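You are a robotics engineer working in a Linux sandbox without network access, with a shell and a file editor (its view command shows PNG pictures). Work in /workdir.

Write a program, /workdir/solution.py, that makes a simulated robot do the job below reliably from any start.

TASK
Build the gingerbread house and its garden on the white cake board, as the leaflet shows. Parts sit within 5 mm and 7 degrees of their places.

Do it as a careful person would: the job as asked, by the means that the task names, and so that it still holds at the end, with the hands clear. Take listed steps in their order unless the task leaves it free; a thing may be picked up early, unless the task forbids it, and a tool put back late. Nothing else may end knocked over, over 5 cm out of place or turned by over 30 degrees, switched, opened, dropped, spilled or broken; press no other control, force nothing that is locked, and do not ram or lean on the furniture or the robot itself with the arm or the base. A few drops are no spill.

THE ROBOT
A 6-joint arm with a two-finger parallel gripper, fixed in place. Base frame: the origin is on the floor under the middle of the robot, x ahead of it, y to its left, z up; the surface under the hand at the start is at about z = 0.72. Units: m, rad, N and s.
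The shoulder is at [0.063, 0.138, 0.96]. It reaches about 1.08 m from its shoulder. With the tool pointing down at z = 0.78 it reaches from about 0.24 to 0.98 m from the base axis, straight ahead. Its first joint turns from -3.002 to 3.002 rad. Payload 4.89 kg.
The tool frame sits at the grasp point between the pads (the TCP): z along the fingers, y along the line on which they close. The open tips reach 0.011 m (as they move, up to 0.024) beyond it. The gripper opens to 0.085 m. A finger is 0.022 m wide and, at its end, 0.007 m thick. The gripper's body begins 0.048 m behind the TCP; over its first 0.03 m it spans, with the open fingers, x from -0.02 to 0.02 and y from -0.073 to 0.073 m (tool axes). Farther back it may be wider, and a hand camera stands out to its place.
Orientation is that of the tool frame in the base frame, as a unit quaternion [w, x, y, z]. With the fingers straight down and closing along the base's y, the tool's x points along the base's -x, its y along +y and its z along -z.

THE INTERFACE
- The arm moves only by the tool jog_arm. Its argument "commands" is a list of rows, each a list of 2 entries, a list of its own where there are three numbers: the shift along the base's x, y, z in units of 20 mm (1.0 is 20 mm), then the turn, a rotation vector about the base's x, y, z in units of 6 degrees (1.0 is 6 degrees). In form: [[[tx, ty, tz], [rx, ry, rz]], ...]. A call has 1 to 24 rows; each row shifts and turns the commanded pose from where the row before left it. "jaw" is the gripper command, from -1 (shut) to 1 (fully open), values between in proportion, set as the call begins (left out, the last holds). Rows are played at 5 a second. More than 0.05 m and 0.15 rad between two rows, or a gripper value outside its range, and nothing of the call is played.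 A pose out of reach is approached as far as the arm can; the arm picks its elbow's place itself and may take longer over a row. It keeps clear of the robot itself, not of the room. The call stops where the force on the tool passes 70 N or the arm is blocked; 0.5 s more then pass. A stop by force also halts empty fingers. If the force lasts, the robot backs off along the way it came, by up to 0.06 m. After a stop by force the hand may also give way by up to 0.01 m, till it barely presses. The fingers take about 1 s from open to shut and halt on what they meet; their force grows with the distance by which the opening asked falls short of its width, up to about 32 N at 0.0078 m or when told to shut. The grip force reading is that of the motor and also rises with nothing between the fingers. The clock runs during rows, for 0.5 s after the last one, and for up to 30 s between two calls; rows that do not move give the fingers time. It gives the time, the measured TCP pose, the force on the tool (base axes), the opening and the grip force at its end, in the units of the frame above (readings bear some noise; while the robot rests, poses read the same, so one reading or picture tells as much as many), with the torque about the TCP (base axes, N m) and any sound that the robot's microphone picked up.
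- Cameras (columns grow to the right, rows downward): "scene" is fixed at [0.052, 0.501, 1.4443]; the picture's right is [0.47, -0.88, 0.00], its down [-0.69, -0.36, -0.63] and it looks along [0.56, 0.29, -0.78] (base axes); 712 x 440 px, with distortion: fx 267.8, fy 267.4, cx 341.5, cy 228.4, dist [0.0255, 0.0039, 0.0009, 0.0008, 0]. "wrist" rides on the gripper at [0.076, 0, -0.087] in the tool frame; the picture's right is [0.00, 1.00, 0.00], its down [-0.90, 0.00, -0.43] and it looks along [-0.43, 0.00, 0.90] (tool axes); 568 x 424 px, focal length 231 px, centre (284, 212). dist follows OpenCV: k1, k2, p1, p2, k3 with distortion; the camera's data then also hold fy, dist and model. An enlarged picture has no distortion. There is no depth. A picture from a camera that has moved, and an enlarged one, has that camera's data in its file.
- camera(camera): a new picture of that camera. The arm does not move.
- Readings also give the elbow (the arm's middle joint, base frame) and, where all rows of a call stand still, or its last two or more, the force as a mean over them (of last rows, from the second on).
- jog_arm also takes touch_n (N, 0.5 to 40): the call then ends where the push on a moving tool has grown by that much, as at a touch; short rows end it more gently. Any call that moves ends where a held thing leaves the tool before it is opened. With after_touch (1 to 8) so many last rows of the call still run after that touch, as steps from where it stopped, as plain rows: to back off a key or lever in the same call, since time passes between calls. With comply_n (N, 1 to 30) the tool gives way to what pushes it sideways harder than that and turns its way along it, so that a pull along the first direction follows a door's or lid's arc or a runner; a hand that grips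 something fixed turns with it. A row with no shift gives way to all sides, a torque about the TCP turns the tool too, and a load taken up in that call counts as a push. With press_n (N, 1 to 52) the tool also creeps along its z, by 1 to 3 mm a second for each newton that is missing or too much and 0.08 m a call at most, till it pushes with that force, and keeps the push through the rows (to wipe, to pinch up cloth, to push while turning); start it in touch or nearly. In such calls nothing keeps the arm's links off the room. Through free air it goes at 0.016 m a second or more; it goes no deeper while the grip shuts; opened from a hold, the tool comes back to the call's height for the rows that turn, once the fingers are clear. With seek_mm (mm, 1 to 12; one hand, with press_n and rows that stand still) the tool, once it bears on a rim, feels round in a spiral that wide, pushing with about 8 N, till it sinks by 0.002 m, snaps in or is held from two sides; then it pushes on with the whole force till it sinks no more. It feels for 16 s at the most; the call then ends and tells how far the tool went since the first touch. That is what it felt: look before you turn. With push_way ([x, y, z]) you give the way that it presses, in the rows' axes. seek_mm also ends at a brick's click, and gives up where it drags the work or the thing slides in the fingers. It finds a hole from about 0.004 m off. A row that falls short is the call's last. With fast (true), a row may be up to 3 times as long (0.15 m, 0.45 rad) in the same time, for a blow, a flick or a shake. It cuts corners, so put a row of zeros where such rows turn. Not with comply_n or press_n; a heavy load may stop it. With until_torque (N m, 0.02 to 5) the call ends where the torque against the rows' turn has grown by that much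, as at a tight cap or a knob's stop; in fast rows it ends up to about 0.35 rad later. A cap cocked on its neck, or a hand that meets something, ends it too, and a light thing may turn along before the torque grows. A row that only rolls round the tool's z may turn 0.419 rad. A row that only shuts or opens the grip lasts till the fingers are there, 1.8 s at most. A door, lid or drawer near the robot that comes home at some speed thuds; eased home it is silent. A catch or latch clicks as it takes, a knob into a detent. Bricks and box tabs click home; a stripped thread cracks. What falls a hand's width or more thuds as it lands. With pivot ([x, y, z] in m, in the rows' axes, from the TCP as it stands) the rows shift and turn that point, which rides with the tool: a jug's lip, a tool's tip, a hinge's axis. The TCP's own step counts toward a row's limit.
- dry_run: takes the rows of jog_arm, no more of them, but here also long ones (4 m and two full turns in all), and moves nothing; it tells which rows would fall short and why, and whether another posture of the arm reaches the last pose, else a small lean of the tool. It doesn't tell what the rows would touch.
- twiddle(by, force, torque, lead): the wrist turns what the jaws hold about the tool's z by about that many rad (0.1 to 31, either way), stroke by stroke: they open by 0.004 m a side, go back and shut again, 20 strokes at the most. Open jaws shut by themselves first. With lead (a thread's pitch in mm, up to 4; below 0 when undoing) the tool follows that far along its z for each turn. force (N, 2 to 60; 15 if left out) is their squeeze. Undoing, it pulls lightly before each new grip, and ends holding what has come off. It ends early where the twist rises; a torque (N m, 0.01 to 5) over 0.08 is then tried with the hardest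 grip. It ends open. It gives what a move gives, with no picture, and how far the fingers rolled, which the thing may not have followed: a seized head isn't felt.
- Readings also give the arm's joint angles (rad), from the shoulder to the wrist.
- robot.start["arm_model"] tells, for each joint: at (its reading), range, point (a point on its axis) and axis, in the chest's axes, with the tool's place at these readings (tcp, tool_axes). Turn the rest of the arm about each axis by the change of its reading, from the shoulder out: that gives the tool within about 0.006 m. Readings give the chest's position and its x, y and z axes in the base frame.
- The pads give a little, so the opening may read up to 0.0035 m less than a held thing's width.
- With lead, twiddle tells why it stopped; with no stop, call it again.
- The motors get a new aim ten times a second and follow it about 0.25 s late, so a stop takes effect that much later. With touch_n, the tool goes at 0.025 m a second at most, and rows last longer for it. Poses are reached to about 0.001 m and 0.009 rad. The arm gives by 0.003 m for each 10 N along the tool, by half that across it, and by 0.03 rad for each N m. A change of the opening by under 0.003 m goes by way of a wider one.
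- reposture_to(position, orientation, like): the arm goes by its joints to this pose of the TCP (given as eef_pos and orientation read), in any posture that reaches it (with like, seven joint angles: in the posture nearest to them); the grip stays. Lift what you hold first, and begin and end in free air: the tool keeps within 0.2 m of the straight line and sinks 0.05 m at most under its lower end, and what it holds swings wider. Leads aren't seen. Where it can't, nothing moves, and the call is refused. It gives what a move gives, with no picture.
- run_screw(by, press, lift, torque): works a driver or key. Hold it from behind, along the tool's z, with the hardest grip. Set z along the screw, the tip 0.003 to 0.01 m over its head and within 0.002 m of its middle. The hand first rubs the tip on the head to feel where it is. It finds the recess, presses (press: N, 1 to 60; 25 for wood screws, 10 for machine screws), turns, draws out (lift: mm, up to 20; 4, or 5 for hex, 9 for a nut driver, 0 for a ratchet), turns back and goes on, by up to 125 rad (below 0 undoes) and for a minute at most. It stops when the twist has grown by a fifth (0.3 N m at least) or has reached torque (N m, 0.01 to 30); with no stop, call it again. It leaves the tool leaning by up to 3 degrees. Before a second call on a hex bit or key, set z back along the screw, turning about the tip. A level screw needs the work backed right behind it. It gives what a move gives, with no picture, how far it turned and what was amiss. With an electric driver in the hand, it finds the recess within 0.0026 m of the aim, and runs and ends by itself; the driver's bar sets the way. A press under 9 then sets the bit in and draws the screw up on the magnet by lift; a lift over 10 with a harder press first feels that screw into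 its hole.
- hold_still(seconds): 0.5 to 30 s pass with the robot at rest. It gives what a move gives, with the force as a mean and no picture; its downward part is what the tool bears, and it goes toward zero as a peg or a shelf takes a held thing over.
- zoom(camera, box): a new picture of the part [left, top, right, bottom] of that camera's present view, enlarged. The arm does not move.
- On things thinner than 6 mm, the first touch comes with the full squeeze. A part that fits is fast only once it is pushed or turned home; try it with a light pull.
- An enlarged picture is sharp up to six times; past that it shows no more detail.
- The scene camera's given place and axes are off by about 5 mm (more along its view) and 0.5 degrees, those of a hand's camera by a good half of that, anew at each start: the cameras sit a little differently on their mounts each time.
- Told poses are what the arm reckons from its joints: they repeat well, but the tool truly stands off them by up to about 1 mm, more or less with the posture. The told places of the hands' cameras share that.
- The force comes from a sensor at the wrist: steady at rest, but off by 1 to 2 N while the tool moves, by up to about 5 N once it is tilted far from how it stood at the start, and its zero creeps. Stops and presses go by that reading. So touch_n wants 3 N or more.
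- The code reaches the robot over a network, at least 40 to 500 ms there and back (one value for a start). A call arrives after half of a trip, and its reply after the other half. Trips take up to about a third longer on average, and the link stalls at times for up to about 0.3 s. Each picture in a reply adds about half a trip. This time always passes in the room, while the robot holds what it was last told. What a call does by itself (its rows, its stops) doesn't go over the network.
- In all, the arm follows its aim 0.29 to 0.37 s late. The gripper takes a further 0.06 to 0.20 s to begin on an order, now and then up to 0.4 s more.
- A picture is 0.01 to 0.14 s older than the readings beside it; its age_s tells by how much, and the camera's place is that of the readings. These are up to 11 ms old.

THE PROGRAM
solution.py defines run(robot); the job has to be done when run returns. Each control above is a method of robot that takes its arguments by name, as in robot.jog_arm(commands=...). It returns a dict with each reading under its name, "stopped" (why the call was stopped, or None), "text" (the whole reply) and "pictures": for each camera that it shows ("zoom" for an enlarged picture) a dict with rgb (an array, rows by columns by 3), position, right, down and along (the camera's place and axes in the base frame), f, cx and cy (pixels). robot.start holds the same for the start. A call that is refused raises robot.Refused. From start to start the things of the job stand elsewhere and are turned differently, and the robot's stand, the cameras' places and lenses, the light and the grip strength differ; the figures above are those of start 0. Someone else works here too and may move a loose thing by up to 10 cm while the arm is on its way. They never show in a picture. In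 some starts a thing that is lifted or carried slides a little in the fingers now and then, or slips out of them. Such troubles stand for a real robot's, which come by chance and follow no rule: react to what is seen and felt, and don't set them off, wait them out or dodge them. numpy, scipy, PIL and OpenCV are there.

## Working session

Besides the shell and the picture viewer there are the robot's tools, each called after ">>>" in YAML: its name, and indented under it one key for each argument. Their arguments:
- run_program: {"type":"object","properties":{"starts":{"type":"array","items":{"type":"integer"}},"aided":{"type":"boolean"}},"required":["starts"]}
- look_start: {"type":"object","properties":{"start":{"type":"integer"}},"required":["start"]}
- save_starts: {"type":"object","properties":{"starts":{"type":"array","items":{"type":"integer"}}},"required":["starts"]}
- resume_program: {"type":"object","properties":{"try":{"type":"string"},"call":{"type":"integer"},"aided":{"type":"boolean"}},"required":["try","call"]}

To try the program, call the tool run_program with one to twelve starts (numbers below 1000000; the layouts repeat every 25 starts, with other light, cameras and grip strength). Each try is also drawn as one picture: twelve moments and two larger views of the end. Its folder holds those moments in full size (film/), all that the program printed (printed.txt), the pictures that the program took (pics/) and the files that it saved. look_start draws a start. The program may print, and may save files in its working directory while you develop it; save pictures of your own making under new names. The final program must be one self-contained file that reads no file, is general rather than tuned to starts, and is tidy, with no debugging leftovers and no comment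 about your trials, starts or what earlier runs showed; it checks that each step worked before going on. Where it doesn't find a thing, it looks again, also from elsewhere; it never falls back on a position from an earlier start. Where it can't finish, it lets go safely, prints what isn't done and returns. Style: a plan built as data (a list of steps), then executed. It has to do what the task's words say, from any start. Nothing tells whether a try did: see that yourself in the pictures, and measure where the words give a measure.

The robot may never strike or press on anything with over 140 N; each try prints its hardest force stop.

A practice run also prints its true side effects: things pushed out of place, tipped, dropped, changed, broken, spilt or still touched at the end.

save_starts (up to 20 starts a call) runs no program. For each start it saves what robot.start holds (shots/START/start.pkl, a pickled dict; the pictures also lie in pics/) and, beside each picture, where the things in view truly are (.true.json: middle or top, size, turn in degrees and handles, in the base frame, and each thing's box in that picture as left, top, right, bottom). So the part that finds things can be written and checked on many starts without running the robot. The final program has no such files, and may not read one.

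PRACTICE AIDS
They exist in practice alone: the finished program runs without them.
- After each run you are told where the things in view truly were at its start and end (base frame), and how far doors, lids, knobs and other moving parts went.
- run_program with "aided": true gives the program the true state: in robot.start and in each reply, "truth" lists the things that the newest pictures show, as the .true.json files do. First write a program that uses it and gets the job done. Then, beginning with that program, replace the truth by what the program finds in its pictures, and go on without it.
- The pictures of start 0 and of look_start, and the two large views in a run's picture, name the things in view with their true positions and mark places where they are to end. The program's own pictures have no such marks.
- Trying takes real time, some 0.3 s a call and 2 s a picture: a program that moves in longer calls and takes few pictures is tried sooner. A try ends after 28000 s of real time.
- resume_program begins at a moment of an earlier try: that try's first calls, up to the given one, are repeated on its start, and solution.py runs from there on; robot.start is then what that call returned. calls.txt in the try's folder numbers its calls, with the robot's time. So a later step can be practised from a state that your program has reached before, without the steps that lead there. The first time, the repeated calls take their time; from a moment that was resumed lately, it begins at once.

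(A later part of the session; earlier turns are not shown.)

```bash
            point = AXIS + reach * level(facing + aside * DEG) + (TABLE_TOP + BOARD_THICK) * UP
            views = self.looks((point, None, 0.55, None, 65 * DEG))
            found = views and find_board(views, point, 0.5, np.arange(0, 360, 4) * DEG)
            if found:
                return found.pose
        raise Trouble("the cake board is not in sight")

    def survey(self):
        """Finds the cake board, calibrates the camera on it, and finds the furniture and the parts."""
        scene, lens = self.scene, self.arm.lens
        scene.move_board(self.first_sight_of_board())
        middle = scene.board[:3, 3]
        ahead = heading(middle - AXIS)
        behind = frame(origin=middle) @ turn(0, 0, ahead - np.pi / 2)
        wide = self.looks(*[(carry(behind, (x, 0.16, 0)), None, 0.61, ahead, 52 * DEG) for x in (-0.2, 0, 0.2)])
        scene.move_board(fit_board(scene.board, wide, slack_of(5, (0.1, 0.1, 3)), (3, 1.5, 1)).pose)
        self.furnish(wide)
        scene.clutter = TRAY_THICK + GABLE.high + 0.01
        close = self.looks(*[(middle, 0.14, 0.28, ahead + aside * DEG, dip * DEG)
                             for aside, dip in ((60, 50), (30, 80), (0, 48), (-30, 80), (-60, 50))])
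        sightings = {view: self.sight_board(view) for view in close}
        sightings = {view: found.pose for view, found in sightings.items() if found}
        if len(sightings) < 3:
            raise Trouble("the cake board does not show well enough")
        board = calibrate(lens, sightings)
        scene.move_board(frame(origin=board[:3, 3]) @ turn(0, 0, heading(board[:3, 0])))
        scene.top = board[2, 3] - BOARD_THICK
        self.furnish(wide)
        for x, bearing in ((-0.25, 10), (0.25, -10), (0, 0)):
            if len(scene.furniture) < 4 or scene.wall is None:
                wide += self.looks((carry(behind, (x, 0.05, 0)), 0.33, 0.52, ahead + bearing * DEG, 65 * DEG))
                self.furnish(wide)
        self.find_parts()
        scene.clutter = 0.0

    def sight_board(self, view):
        """The cake board in one view, even if it has been moved; or None."""
        hidden = {view: self.scene.hidden(view)}
        found = fit_board(self.scene.board, [view], slack_of(4, (0.3, 0.3, 1)), (5, 3, 1.5, 0.7), hidden)
        if found.good(0.55, 25):
            return found
        return find_board([view], self.scene.board[:3, 3], 0.13, np.arange(0, 360, 3) * DEG)

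    def furnish(self, views):
        """Finds the leaflet, the two parts boards and the wall in wide views."""
        scene = self.scene
        self.arm.lens.white = white_of(scene.board, views)
        scene.furniture = {BOARD: scene.furniture[BOARD]}
        hidden = {view: view.silhouette(BOARD.solids, scene.board, view.hand.copy()) for view in views}
        for shape in (LEAFLET, MAT, RACK):
            thing = find_leaflet(scene, views) if shape is LEAFLET else find_tray(shape, scene, views, hidden)
            if thing:
                scene.furniture[shape] = thing
                for view in views:
                    view.silhouette(shape.solids, thing.pose, hidden[view])
        scene.wall = find_wall(scene, views, hidden) if MAT in scene.furniture else None

    def find_parts(self):
        scene, table = self.scene, self.scene.table
        ahead = heading(table[:3, 1])
        stations = [(-0.3, 0.0, 25, 52), (-0.3, 0.0, -12, 50), (0.0, -0.06, 0, 68), (0.25, -0.04, -10, 62),
                    (0.42, -0.04, -35, 62), (0.44, 0.2, -20, 56), (0.2, 0.2, 5, 60)]
        views = self.looks(*[(carry(table, (x, y, 0.02)), 0.2, 0.43, ahead + aside * DEG, dip * DEG) for x, y, aside, dip in stations])
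        self.hunt(search(scene, views, table @ shift(0.05, 0.07, 0), (0.6, 0.36), 3 * MM, 0.6), KIT)

    def hunt(self, leads, shapes):
        """Looks closely at the leads, and then all over the table, till no part of those shapes is missing."""
        scene, tried = self.scene, []
        table = carry(scene.table, [(x, y, 0) for y in (-0.12, 0.06, 0.24) for x in (0.48, 0.3, 0.12, -0.06, -0.24, -0.42)])
        queue = [(point, 0.08) for point in leads[:6]] + [(point, 0.14) for point in table]
        while queue and any(scene.missing(shape) for shape in shapes):
            point, radius = queue.pop(0)
            if radius < 0.1 and any(np.linalg.norm(point - other) < 0.03 for other in tried):
                continue
            tried += [point] * (radius < 0.1)
            queue = [(lead, 0.08) for lead in self.search_round(point, radius)[:2] if len(tried) < 14] + queue

    def search_round(self, point, radius):
        """Looks at a spot from two sides for missing parts; returns the doubtful finds."""
        point, ahead = np.r_[point[:2], self.scene.top + 0.02], heading(point - AXIS)
        views = self.looks(*[(point, radius, 0.16 + 1.2 * radius, ahead + aside * DEG, 55 * DEG) for aside in (30, -30)])
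        return search(self.scene, views, patch_at(point, self.scene.top), (radius + 0.08,) * 2, 2.5 * MM, 0.52)

    def sight(self, thing, slack=slack_of(4, 5), least=0.5):
        """Looks at a part from one side, if need be from two more, and mends its pose; returns the views, or None."""
        ahead = heading(thing.middle - AXIS)
        for aside, dip in ((0, 50), (55, 62), (-55, 62)):
            view = self.look(thing.middle, thing.shape.radius + 0.035, 0.19 + thing.shape.radius / 2, ahead + aside * DEG, dip * DEG, thing)
            found, merit = refit(self.scene, thing, [view], slack, (5, 3, 1.5, 0.6))
            if merit > least:
                thing.pose = found.pose
                return [view]
            if merit < 0.1 and found.share < 0.3 and not thing.placed:
                break
        return None
E
python3 - <<'E'
p='/workdir/src/e_scene.py'; s=open(p).read()
s=s.replace('''    def missing(''','''    @property
    def table(self):
        """A pose on the table under the cake board, with x along the row of boards and y away from the robot."""
        ahead = heading(self.board[:3, 3] - AXIS)
        if MAT in self.furniture:
            ahead += wrapped(4 * (heading(self.furniture[MAT].pose[:3, 1]) - ahead)) / 4
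        return shift(*self.board[:2, 3], self.top) @ turn(0, 0, ahead - np.pi / 2)

    def missing(''',1)
s=s.replace('''    def room(self''','''    def masked(self, thing, eye):
        """How much of a thing other things hide from an eye, from 0 to 1."""
        points = carry(thing.pose, thing.shape.sketch[:24])
        points = points[self.gaps(points, 0.01) > 3 * MM]
        rays = points[:, None] + unit(eye - points)[:, None] * np.arange(0.005, 0.15, 0.004)[:, None]
        return (self.gaps(rays.reshape(-1, 3), 0.01) < 2.5 * MM).reshape(rays.shape[:2]).any(1).sum() / max(len(points), 1)

    def room(self''',1)
s=s.replace('''        gaps = np.minimum(gaps, points[:, 2] - self.scene.top - self.scene.clutter)
''','''        gaps = np.minimum(gaps, points[:, 2] - self.scene.top)
''').replace("self.scene.top - floor)","self.scene.top - max(floor, self.scene.clutter))")
open(p,'w').write(s)
E
sed -i 's/^from dataclasses import dataclass/from contextlib import suppress\nfrom dataclasses import dataclass/' src/a_geometry.py
cat > src/h_grasp.py <<'E'


# ---------------------------------------------------------------- choosing grasps

@dataclass(eq=False)
class Pinch:
    """Where the pads may bear on a part (mm)."""
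    spots: list             # points midway between the pads that they should cover
    ways: list              # the directions along which they may close
    width: float
    squeeze: float          # the jaws are asked for so much less than the width: a light grip, as biscuits snap
    spare: float = 12       # they open so much wider to come and go
    floor: float = -99      # the fingertips stay above this height of the part
    play: float = 0.7       # degrees by which the part may sit askew between the pads
    cost: float = 0

    def __post_init__(self):
        self.spots, self.floor = np.array(self.spots, float) * MM, self.floor * MM
        self.shut, self.open, self.width = (self.width - self.squeeze) * MM, (self.width + self.spare) * MM, self.width * MM
        self.axes = [frame(np.column_stack([np.cross(way, down), way, down])) @ turn(0, angle, 0)
                     for way in self.ways for down in [unit(np.cross(way, np.cross(way, UP)))]
                     for angle in np.arange(-180, 180, 10) * DEG]


ACROSS_X, ACROSS_Y = ([level(angle), -level(angle)] for angle in (0, np.pi / 2))
ALL_ROUND = [level(angle) for angle in np.arange(0, 360, 15) * DEG]


def by_the_faces(shape, depth):
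    low = shape.high / MM - depth
    return Pinch([(x, 0, low + z) for x in (-6, 0, 6) for z in (3, 8, 13)], ACROSS_Y, 6, 2, 6)


PINCHES = {
    GABLE: [by_the_faces(GABLE, 40)], WALL: [by_the_faces(WALL, 22)], FENCE: [by_the_faces(FENCE, 20)],
    FOOT: [by_the_faces(FOOT, 30)], TIP: [by_the_faces(TIP, 18)],
    ROOF: [Pinch([(0, 0, z) for z in range(10, 17)], ALL_ROUND, 18, 3.5, floor=7.5, play=2)],
    CHIMNEY: [Pinch([(x, 0, z) for x in (-5, 0, 5) for z in (22, 27, 32)], ACROSS_Y, 22.4, 2.4),
              Pinch([(0, y, z) for y in (-3, 0, 3) for z in (22, 27, 32)], ACROSS_X, 33.9, 2.4, cost=0.3)],
    LOLLIPOP: [Pinch(np.vstack([np.eye(3), -np.eye(3)]) * 2.5 + BALL_AT * UP, ALL_ROUND, 23, 3.5, 10, play=4)],
    **{shape: [Pinch([(0, 0, z) for z in range(7, 13)], ALL_ROUND, 17.8, 2.8, 10, play=2)] for shape in GUMDROPS.values()},
}


@dataclass
class Transfer:
    """A way to take a part from where it is to a goal."""
    pinch: Pinch
    hold: np.ndarray        # the tool's pose in the part's frame
    goal: np.ndarray        # the part's pose at the end
    cost: float


PAD_PLACES = np.array([(aside, 0, depth) for aside in np.arange(-9, 10, 1.5) for depth in np.arange(0, 17, 0.75)]) * MM


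def pads_on(pinch, axes, poses, obstacles):
    """The hold with those axes that covers the spots best, the fingertips staying free at all of the part's poses."""
    reach, middle = tip_reach(pinch.width), pinch.spots.mean(0)
    spots = (pinch.spots - middle) @ axes[:3, :3] - PAD_PLACES[:, None]
    cover = np.clip(np.minimum(11 * MM - abs(spots[..., 0]), -spots[..., 2]) / (2.5 * MM), 0, 1).mean(1)
    costs = 4 * (1 - cover) + 12 * abs(PAD_PLACES[:, 0]) + 8 * PAD_PLACES[:, 2]
    tips = np.array([(x * 11 * MM, side * y, 0) for x in (-1, 0, 1) for side in (-1, 1)
                     for y in (pinch.width / 2, pinch.open / 2 + 7 * MM)])
    tips = middle + (PAD_PLACES[:, None] + tips) @ axes[:3, :3].T
    gaps = np.min([obstacles.gaps(carry(pose, tips).reshape(-1, 3), 0.01).reshape(len(tips), -1).min(1) for pose in poses], 0)
    costs = costs + 150 * np.maximum(3 * MM - gaps, 0)
    costs[(gaps < 1.3 * MM) | (tips[..., 2].min(1) < pinch.floor) | (cover < 0.5)] = np.inf
    best = costs.argmin()
    return frame(axes[:3, :3], middle + axes[:3, :3] @ (PAD_PLACES[best] - reach * UP)), costs[best]


def stand_off(shape, transfer):
    """How far the tool draws back along its z to have the fingertips well clear of the part."""
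    corners = carry(inverse(transfer.hold), shape.cloud)
    between = corners[(abs(corners[:, 0]) < 0.02) & (abs(corners[:, 1]) < transfer.pinch.open / 2 + 0.015)]
    return tip_reach(transfer.pinch.width) - between[:, 2].min() + 0.012


def strain(tool):
    """A cost for leaning the tool and for coming near the arm's limits; inf out of reach."""
    lean = angle_between(tool[:3, 2], -UP)
    joints = joints_for(tool) if lean < 72 * DEG else None
    if joints is None:
        return np.inf
    margin = np.minimum(joints - JOINT_RANGE[:, 0], JOINT_RANGE[:, 1] - joints)
    return (lean / (45 * DEG)) ** 2 + 3 * np.maximum(0.35 - margin, 0).sum() + 0.04 * abs(joints[5])


def best_transfer(scene, thing, goal, patience=250):
    """The cheapest way to take a part to a goal in one grasp, or None."""
    shape, options = thing.shape, []
    for pinch in PINCHES[shape]:
        for axes in pinch.axes:
            rough = frame(axes[:3, :3], pinch.spots.mean(0) - 0.015 * axes[:3, 2])
            tool = thing.pose @ rough
            cost = strain(tool) + 6 * tool[2, 1] ** 2 if abs(tool[2, 1]) < 0.45 and tool[2, 2] < -0.3 else np.inf
            cost += pinch.cost + (3 if shape.round else 0.3) * max(goal[2, :3] @ axes[:3, 0], 0)
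            if cost < np.inf:
                options += [(cost + strain(goal @ spin @ rough), pinch, axes, goal @ spin) for spin in spins(shape)]
    everything, others, best = Obstacles(scene), Obstacles(scene, thing), None
    lifts, hopeless = [others.lift_to_clear(shape, pose) + 0.012 for pose in (thing.pose, goal)], set()
    for cost, pinch, axes, end in sorted(options, key=lambda option: option[0]):
        if not patience or cost >= (best.cost if best else np.inf):
            break
        if id(axes) in hopeless:
            continue
        patience -= 1
        hold, fit_cost = pads_on(pinch, axes, (thing.pose, end), others)
        transfer = Transfer(pinch, hold, end, cost + fit_cost)
        if fit_cost == np.inf:
            hopeless |= {id(axes)} if pads_on(pinch, axes, (thing.pose,), others)[1] == np.inf or shape.round and end[2, 2] > 0.9 else set()
            continue
        back, rooms = shift(0, 0, -stand_off(shape, transfer)), []
        for pose, lift, obstacles in zip((thing.pose, end), lifts, (everything, others)):
            tool = pose @ hold
            rooms += [min([obstacles.room(step, pinch.open) for step in [tool] + line(tool, tool @ back, 0.012)]
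                          + [others.room(step, pinch.width) for step in [tool] + line(tool, moved(tool, (lift + 0.02) * UP), 0.015)])]
            if rooms[-1] < 0.8 * MM:
                hopeless |= {id(axes)} if len(rooms) == 1 else set()
                break
            transfer.cost += 100 * max(3 * MM - rooms[-1], 0) + 30 * max(0.016 - obstacles.room(tool @ back, pinch.open), 0)
        else:
            best = transfer if best is None or transfer.cost < best.cost else best
    return best


def parking_places(scene, thing, rest):
    """Poses in which a part could rest so on the pink board, with room all round; the handiest first."""
    if MAT not in scene.furniture:
        return []
    shape, mat, obstacles = thing.shape, scene.furniture[MAT].pose, Obstacles(scene, thing)
    tipped, period = RESTS[shape][rest]
    places = []
    for yaw in np.arange(0, period, 45 * DEG) if period else [0]:
        lying = turn(0, 0, yaw) @ resting(shape, tipped)
        points, options = carry(lying, shape.sketch[:50]), []
        for x, y in product(np.arange(-0.09, 0.091, 0.02), np.arange(-0.1, 0.061, 0.02)):
            if (abs(points[:, :2] + (x, y)) < (0.125, 0.135)).all():
                gap = obstacles.tree.query(carry(mat, points + (x, y, 0)), distance_upper_bound=0.06)[0].min()
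                options += [(min(gap, 0.06) - 0.05 * np.hypot(x + 0.02, y + 0.03), mat @ shift(x, y, 0) @ lying)] * bool(gap > 0.012)
        places += sorted(options, key=lambda option: -option[0])[:1]
    return [pose for _, pose in sorted(places, key=lambda place: -place[0])]


def next_transfer(scene, thing, goal, stops=2):
    """The first transfer on a way to the goal with at most so many stops on the pink board; or None."""
    direct = best_transfer(scene, thing, goal, 250 if stops else 60)
    if direct or not stops:
        return direct
    start = thing.pose
    for further in range(stops):
        for place in (place for rest in range(len(RESTS[thing.shape])) for place in parking_places(scene, thing, rest)):
            first = best_transfer(scene, thing, place, 80)
            if first:
                thing.pose = place
                onward = next_transfer(scene, thing.squared(), goal, further)
                thing.pose = start
                if onward:
                    return first
    return None
E
cat > src/i_job.py <<'E'


# ---------------------------------------------------------------- the job

@dataclass(eq=False)
class Step:
    name: str
    shape: Shape
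    place: np.ndarray       # the part's pose on the cake board
    socket: float = 0.0     # how far it sinks into a slot, hole or well


def seat(name, shape, x, y, socket, yaw=0):
    return Step(name, shape, shift(x * MM, y * MM, -socket * MM) @ turn(0, 0, yaw * DEG), socket * MM)


def roof(name, side):
    return Step(name, ROOF, shift(0, 35 * MM, RIDGE * MM) @ turn(0, side * PITCH, 0) @ shift(side * 37.5 * MM, 0, 0))


def tree_tip(name, x):
    return Step(name, TIP, shift(x * MM, -30 * MM, 0) @ turn(0, 0, np.pi / 2), SLOT_DEEP * MM)


PLAN = [
    seat("back gable", GABLE, 0, 78, SLOT_DEEP),
    seat("front gable", GABLE, 0, -8, SLOT_DEEP),
    seat("left wall", WALL, -47, 35, SLOT_DEEP, 90),
    seat("right wall", WALL, 47, 35, SLOT_DEEP, 90),
    roof("left roof", -1),
    roof("right roof", 1),
    Step("chimney", CHIMNEY, shift(0, 35 * MM, 85.6 * MM)),
    seat("left lollipop", LOLLIPOP, -112, 75, SLOT_DEEP),
    seat("right lollipop", LOLLIPOP, 112, 75, SLOT_DEEP),
    seat("left tree foot", FOOT, -106, -30, SLOT_DEEP),
    seat("right tree foot", FOOT, 106, -30, SLOT_DEEP),
    tree_tip("left tree tip", -106),
    tree_tip("right tree tip", 106),
    seat("red gumdrop", GUMDROPS["red"], -22, -50, WELL_DEEP),
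    seat("yellow gumdrop", GUMDROPS["yellow"], 22, -50, WELL_DEEP),
    seat("orange gumdrop", GUMDROPS["orange"], -22, -88, WELL_DEEP),
    seat("purple gumdrop", GUMDROPS["purple"], 22, -88, WELL_DEEP),
    seat("left fence", FENCE, -85, -92, SLOT_DEEP),
    seat("right fence", FENCE, 85, -92, SLOT_DEEP),
]


def nearest_spin(shape, goal, pose):
    """The goal, spun to the likeness of it that is nearest to a pose."""
    if shape.round:
        return frame(swing(pose[:3, 2], goal[:3, 2])[:3, :3] @ pose[:3, :3], goal[:3, 3])
    return min((goal @ spin for spin in spins(shape)), key=lambda spun: np.linalg.norm(offset(spun, pose)[3:]))


def error_of(thing, goal):
    """How far a part's middle is from where it would be at the goal, and by what angle it is turned."""
    goal = nearest_spin(thing.shape, goal, thing.pose)
    return (np.linalg.norm(carry(thing.pose, thing.shape.middle) - carry(goal, thing.shape.middle)),
            np.linalg.norm(offset(goal, thing.pose)[3:]))


@dataclass
class Load:
    """What the hand holds."""
    shape: Shape
    pinch: Pinch
    pose: np.ndarray        # in the tool's frame
    source: np.ndarray      # where it was taken from

    @property
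    def points(self):
        return carry(self.pose, self.shape.sketch)


class Builder(Surveyor):
    """Carries out the steps."""

    def __init__(self, robot):
        super().__init__(robot)
        self.load, self.done = None, {}

    def build(self, step):
        """Gets a part into the step's place; returns None, or why it could not."""
        why = "its part was not found"
        for _ in range(8):
            try:
                if self.attempt(step):
                    return None
                why = "its part did not come to sit right"
            except (Trouble, self.arm.robot.Refused) as trouble:
                why = str(trouble)
                with suppress(Trouble, self.arm.robot.Refused):
                    self.recover(step)
        return why

    def attempt(self, step):
        """Takes a part to the step's place, or to a stop on the way there; returns whether the step is done."""
        thing, views, transfer = self.choose(step)
        final = error_of(Thing(step.shape, transfer.goal), self.scene.board @ step.place)[0] < MM
        self.take(thing, views, transfer)
        thing = self.put(transfer.goal, step if final else None)
        return final and self.check(step, thing)

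    def choose(self, step):
        """A loose part for the step, fresh views of it and the way to take it."""
        scene = self.scene
        if not scene.loose(step.shape):
            self.hunt([], [step.shape])
        for thing in sorted(scene.loose(step.shape), key=lambda part: np.linalg.norm(part.middle - AXIS)):
            views = self.sight(thing)
            if not views:
                self.lose(thing)
                raise Trouble("its part was not where it had been")
            transfer = next_transfer(scene, thing.squared(), scene.board @ step.place)
            if transfer:
                return thing, views, transfer
        raise Trouble("no part for it can be reached")

    def lose(self, thing):
        """Forgets where a part was and searches for it, first nearby."""
        self.scene.parts.remove(thing)
        self.hunt(self.search_round(thing.middle, 0.11 + thing.shape.radius / 2), [thing.shape])

    def take(self, thing, views, transfer):
        arm, scene, pinch = self.arm, self.scene, transfer.pinch
        back = shift(0, 0, -stand_off(thing.shape, transfer))
        arm.grip(pinch.open)
        self.travel(thing.pose @ transfer.hold @ back)
        view = arm.picture(np.vstack([thing.corners, disc(thing.middle, 0.025)]))
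        found, merit = refit(scene, thing, [view], slack_of((1.5, 1.5, 0.4), (1, 1, 2)), (3, 1.5, 0.6))
        if merit < 0.25 and found.share < 0.5:
            raise Trouble("its part was not under the hand")
        thing.pose = nearest_spin(thing.shape, found.pose, thing.pose)
        grasp = thing.pose @ transfer.hold
        arm.follow([grasp @ back])
        if arm.go(grasp, 4 * MM, touch_n=5):
            if np.linalg.norm(step_between(arm.pose, grasp)[:3]) > 2.5 * MM:
                arm.go(grasp @ back, 0.01)
                raise Trouble("the fingers met something")
            arm.follow([moved(arm.aim, 0.7 * MM * UP)])
        arm.grip(pinch.shut)
        if arm.opening < pinch.width - 1.6 * MM and arm.squeeze < 1.5 or arm.opening > pinch.width + 3 * MM:
            arm.grip(pinch.open)
            arm.go(grasp @ back, 0.01)
            raise Trouble("the fingers did not get hold of it")
        scene.parts.remove(thing)
        self.load = Load(thing.shape, pinch, inverse(transfer.hold), thing.pose)
        if arm.go(moved(arm.aim, (Obstacles(scene).lift_to_clear(thing.shape, thing.pose) + 0.012) * UP), 5 * MM):
            raise Trouble(arm.stopped)

    def sight_load(self, goal, radius, loosely):
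        """A picture of the load and what is under it; mends the load's pose in the hand and returns the view."""
        arm, load = self.arm, self.load
        held = Thing(load.shape, arm.pose @ load.pose)
        view = arm.picture(np.vstack([held.corners, disc(carry(goal, load.shape.middle * (1, 1, 0)), radius)]), 1.05)
        held.pose = arm.pose @ load.pose
        about = frame(arm.pose[:3, :3], carry(held.pose, load.pinch.spots.mean(0)))
        play = load.pinch.play
        slack = slack_of((2, 0.6, 2), (play, 4, play)) if loosely else slack_of((0.7, 0.4, 0.7), (play / 2, 1, play / 2))
        found = fit_shape(load.shape, held.pose, [view], slack, (6, 4, 2, 1, 0.4) if loosely else (2, 1, 0.4),
                          {view: view.hand}, about=about)
        if found.good(0.35, 8):
            load.pose = inverse(arm.pose) @ found.pose
        return view

    def track_board(self, view, loosely):
        """Mends the cake board's pose from a view; returns whether it shows where it was."""
        scene = self.scene
        hidden = scene.hidden(view)
        if self.load:
            hidden |= cv2.dilate(view.silhouette(self.load.shape.solids, view.tool @ self.load.pose), np.ones((7, 7), np.uint8))
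        slack = slack_of((2, 2, 0.6), (0.1, 0.1, 0.5)) if loosely else slack_of((0.8, 0.8, 0.3), (0.1, 0.1, 0.15))
        found = fit_board(scene.board, [view], slack, (3, 1.5, 0.6) if loosely else (1.5, 0.6), {view: hidden})
        if found.good(0.4, 8):
            scene.move_board(found.pose)
        return found.good(0.4, 0) or found.count < 30 * found.share

    def put(self, goal, step=None):
        """Sets the load down at a goal, which rides on the cake board if it is a step's; returns the thing."""
        arm, scene, load = self.arm, self.scene, self.load
        on_board, socket = inverse(scene.board) @ goal, step.socket if step else 0.0
        lift = Obstacles(scene).lift_to_clear(load.shape, goal)

        def over(height):
            """The aim that brings the load so high over its goal."""
            now = arm.pose @ load.pose
            wanted = nearest_spin(load.shape, scene.board @ on_board if step else goal, now)
            return moved(wanted, height * UP) @ inverse(now) @ arm.aim

        self.travel(moved(goal, (lift + 0.018) * UP) @ inverse(load.pose), load.points)
        for tries in range(4):
            view = self.sight_load(goal, 0.09, True)
            if step and not self.track_board(view, True):
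                raise Trouble("the cake board was not where it had been")
            arm.follow([over(lift + 0.015)])
            if not arm.go(over(lift + 4 * MM), 2.5 * MM, touch_n=4) and socket:
                self.track_board(self.sight_load(goal, 0.04, False), False)
                arm.follow([over(lift + 3 * MM)])
            arm.go(over(-4 * MM), 1.5 * MM, touch_n=3)
            left = over(0)[2, 3] - arm.aim[2, 3]
            if socket and -left > 2 * MM:
                arm.follow([arm.aim] * 3, press_n=4, seek_mm=2 + tries, push_way=[0, 0, -1])
                left = over(0)[2, 3] - arm.aim[2, 3]
            self.mind_load()
            if -left < max(3 * MM, socket / 2):
                return self.release()
            arm.go(moved(arm.aim, (lift + 0.018 + left) * UP), 5 * MM)
        raise Trouble("it would not go into its place")

    def mind_load(self):
        if self.arm.opening < self.load.pinch.width - 1.6 * MM and self.arm.squeeze < 1.5:
            raise Trouble("it slipped out of the fingers")

    def release(self):
        """Opens the fingers and draws them back; returns the thing that was held."""
        arm, load = self.arm, self.load
        thing = Thing(load.shape, arm.pose @ load.pose)
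        self.scene.parts.append(thing)
        self.load = None
        arm.grip(load.pinch.open)
        arm.go(arm.aim @ shift(0, 0, -stand_off(load.shape, Transfer(load.pinch, inverse(load.pose), thing.pose, 0))), 8 * MM)
        return thing

    def check(self, step, thing):
        """Looks whether a part sits in the step's place, and notes it."""
        scene = self.scene
        thing.pose, thing.placed = nearest_spin(step.shape, scene.board @ step.place, thing.pose), True
        views = self.sight(thing, slack_of(2, 3), 0.42)
        if views:
            seen = thing.pose
            self.track_board(views[0], True)
            thing.pose = seen
            distance, angle = error_of(thing, scene.board @ step.place)
            if distance < 4 * MM and angle < 6 * DEG:
                self.done[step] = thing
                return True
        thing.placed = False
        self.done.pop(step, None)
        if not views:
            self.lose(thing)
        return False

    def recover(self, step):
        """After trouble: gets the hand empty and free."""
        arm, load = self.arm, self.load
        if load is None:
            return
        try:
            arm.grip(load.pinch.shut)
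            self.mind_load()
        except Trouble:
            self.load = None
            thing = Thing(load.shape, arm.pose @ load.pose)
            self.scene.parts.append(thing)
            arm.go(moved(arm.aim, 0.03 * UP))
            self.lose(thing)
            return
        self.put(load.source)


def run(robot):
    builder = Builder(robot)
    try:
        builder.survey()
    except Trouble as trouble:
        print(f"Nothing is built: {trouble}.")
        return
    faults = {step: builder.build(step) for step in PLAN}
    for step, why in faults.items():
        if why:
            print(f"Not done: {step.name} ({why}).")
    if not any(faults.values()):
        print("The house and its garden are built.")
E
python3 - <<'E'
p='/workdir/src/e_scene.py'; s=open(p).read()
s=s.replace('''    def admits(''','''    def loose(self, shape):
        return [part for part in self.parts if part.shape is shape and not part.placed]

    def admits(''',1)
s=s.replace('''        for part in self.parts:
            if part.placed:
                part.pose''','''        for part in self.parts:
            if part.placed:
                part.pose''')
open(p,'w').write(s)
p='/workdir/dev/t8.py'; s=open(p).read()
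s=s.replace("search(sc,V['zoom'],patch,(.6,.36),3*MM)","leads=search(sc,V['zoom'],patch,(.6,.36),3*MM,0.5)").replace("for sh in KIT: out+=[sh.name[:6],[round(float(t.merit),2) for t in sc.parts if t.shape is sh]+['MISS']*sc.missing(sh)]","out+=['missing',[sh.name for sh in KIT if sc.missing(sh)],np.round(leads[:4],2).tolist()]")
s=s.replace("        sc,V=prepare(s)\n","        sc,V=prepare(s); pickle.dump(([(t.shape.name,t.pose) for t in list(sc.furniture.values())+sc.parts],sc.wall,sc.top),open(f'/workdir/dev/scene{s}.pkl','wb'))\n")
open(p,'w').write(s)
E
python3 dev/t8.py 34 37 39 42 43 44 45 47
```

```text
34 pink board -45.51 cream board -42.79 missing [] [] 11.6
37 pink board -44.87 cream board -44.93 missing ['wall'] [[0.16, 0.68, 0.76], [0.16, 0.68, 0.76]] 9.3
39 pink board -44.34 cream board -43.38 missing ['wall'] [[0.25, 0.6, 0.76], [0.25, 0.6, 0.76]] 9.1
42 pink board -45.08 cream board -44.67 missing [] [] 8.9
43 pink board -44.84 cream board -46.55 missing ['chimney'] [[0.5, 0.15, 0.74], [0.5, 0.15, 0.73], [0.5, 0.14, 0.74]] 9.4
44 pink board -45.36 cream board -44.36 missing ['roof', 'fence'] [[0.14, 0.58, 0.75], [0.18, 0.44, 0.75], [0.76, 0.03, 0.72], [0.17, 0.55, 0.75]] 11.3
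45 pink board -45.26 cream board -44.94 missing ['wall'] [[0.21, 0.63, 0.76], [0.79, 0.1, 0.75]] 9.9
47 pink board -45.28 cream board -44.74 missing [] [] 9.0
```

```bash
cd /workdir; ls; ls src dev; wc -l src/*.py; cat dev/mk.sh
```

```text
dev
pics
runs
shots
show_truth.py
solution.py
src
start0
dev:
_built.py
base.py
colours.py
dims.py
exp1.py
exp2.py
exp3.py
exp4.py
exp5.py
exp6.py
exp_common.py
fake.py
lib.py
meas_board.py
meas_board2.py
mk.sh
scene34.pkl
scene37.pkl
scene39.pkl
scene42.pkl
scene43.pkl
scene44.pkl
scene45.pkl
scene47.pkl
t1.py
t10.py
t11.py
t12.py
t2.py
t3.py
t4.py
t5.py
t6.py
t7.py
t8.py
t9.py
vis.py

src:
a_geometry.py
b_parts.py
b_robot.py
c_vision.py
d_arm.py
e_scene.py
f_find.py
g_look.py
h_grasp.py
i_job.py
  204 src/a_geometry.py
  104 src/b_parts.py
   81 src/b_robot.py
  298 src/c_vision.py
  101 src/d_arm.py
  179 src/e_scene.py
  278 src/f_find.py
  154 src/g_look.py
  161 src/h_grasp.py
  273 src/i_job.py
 1833 total
#!/bin/bash
# mk.sh exp.py : solution.py = src + experiment
cd /workdir; cat src/*.py "$@" > solution.py; python3 -c "import ast;ast.parse(open('/workdir/solution.py').read())"
```

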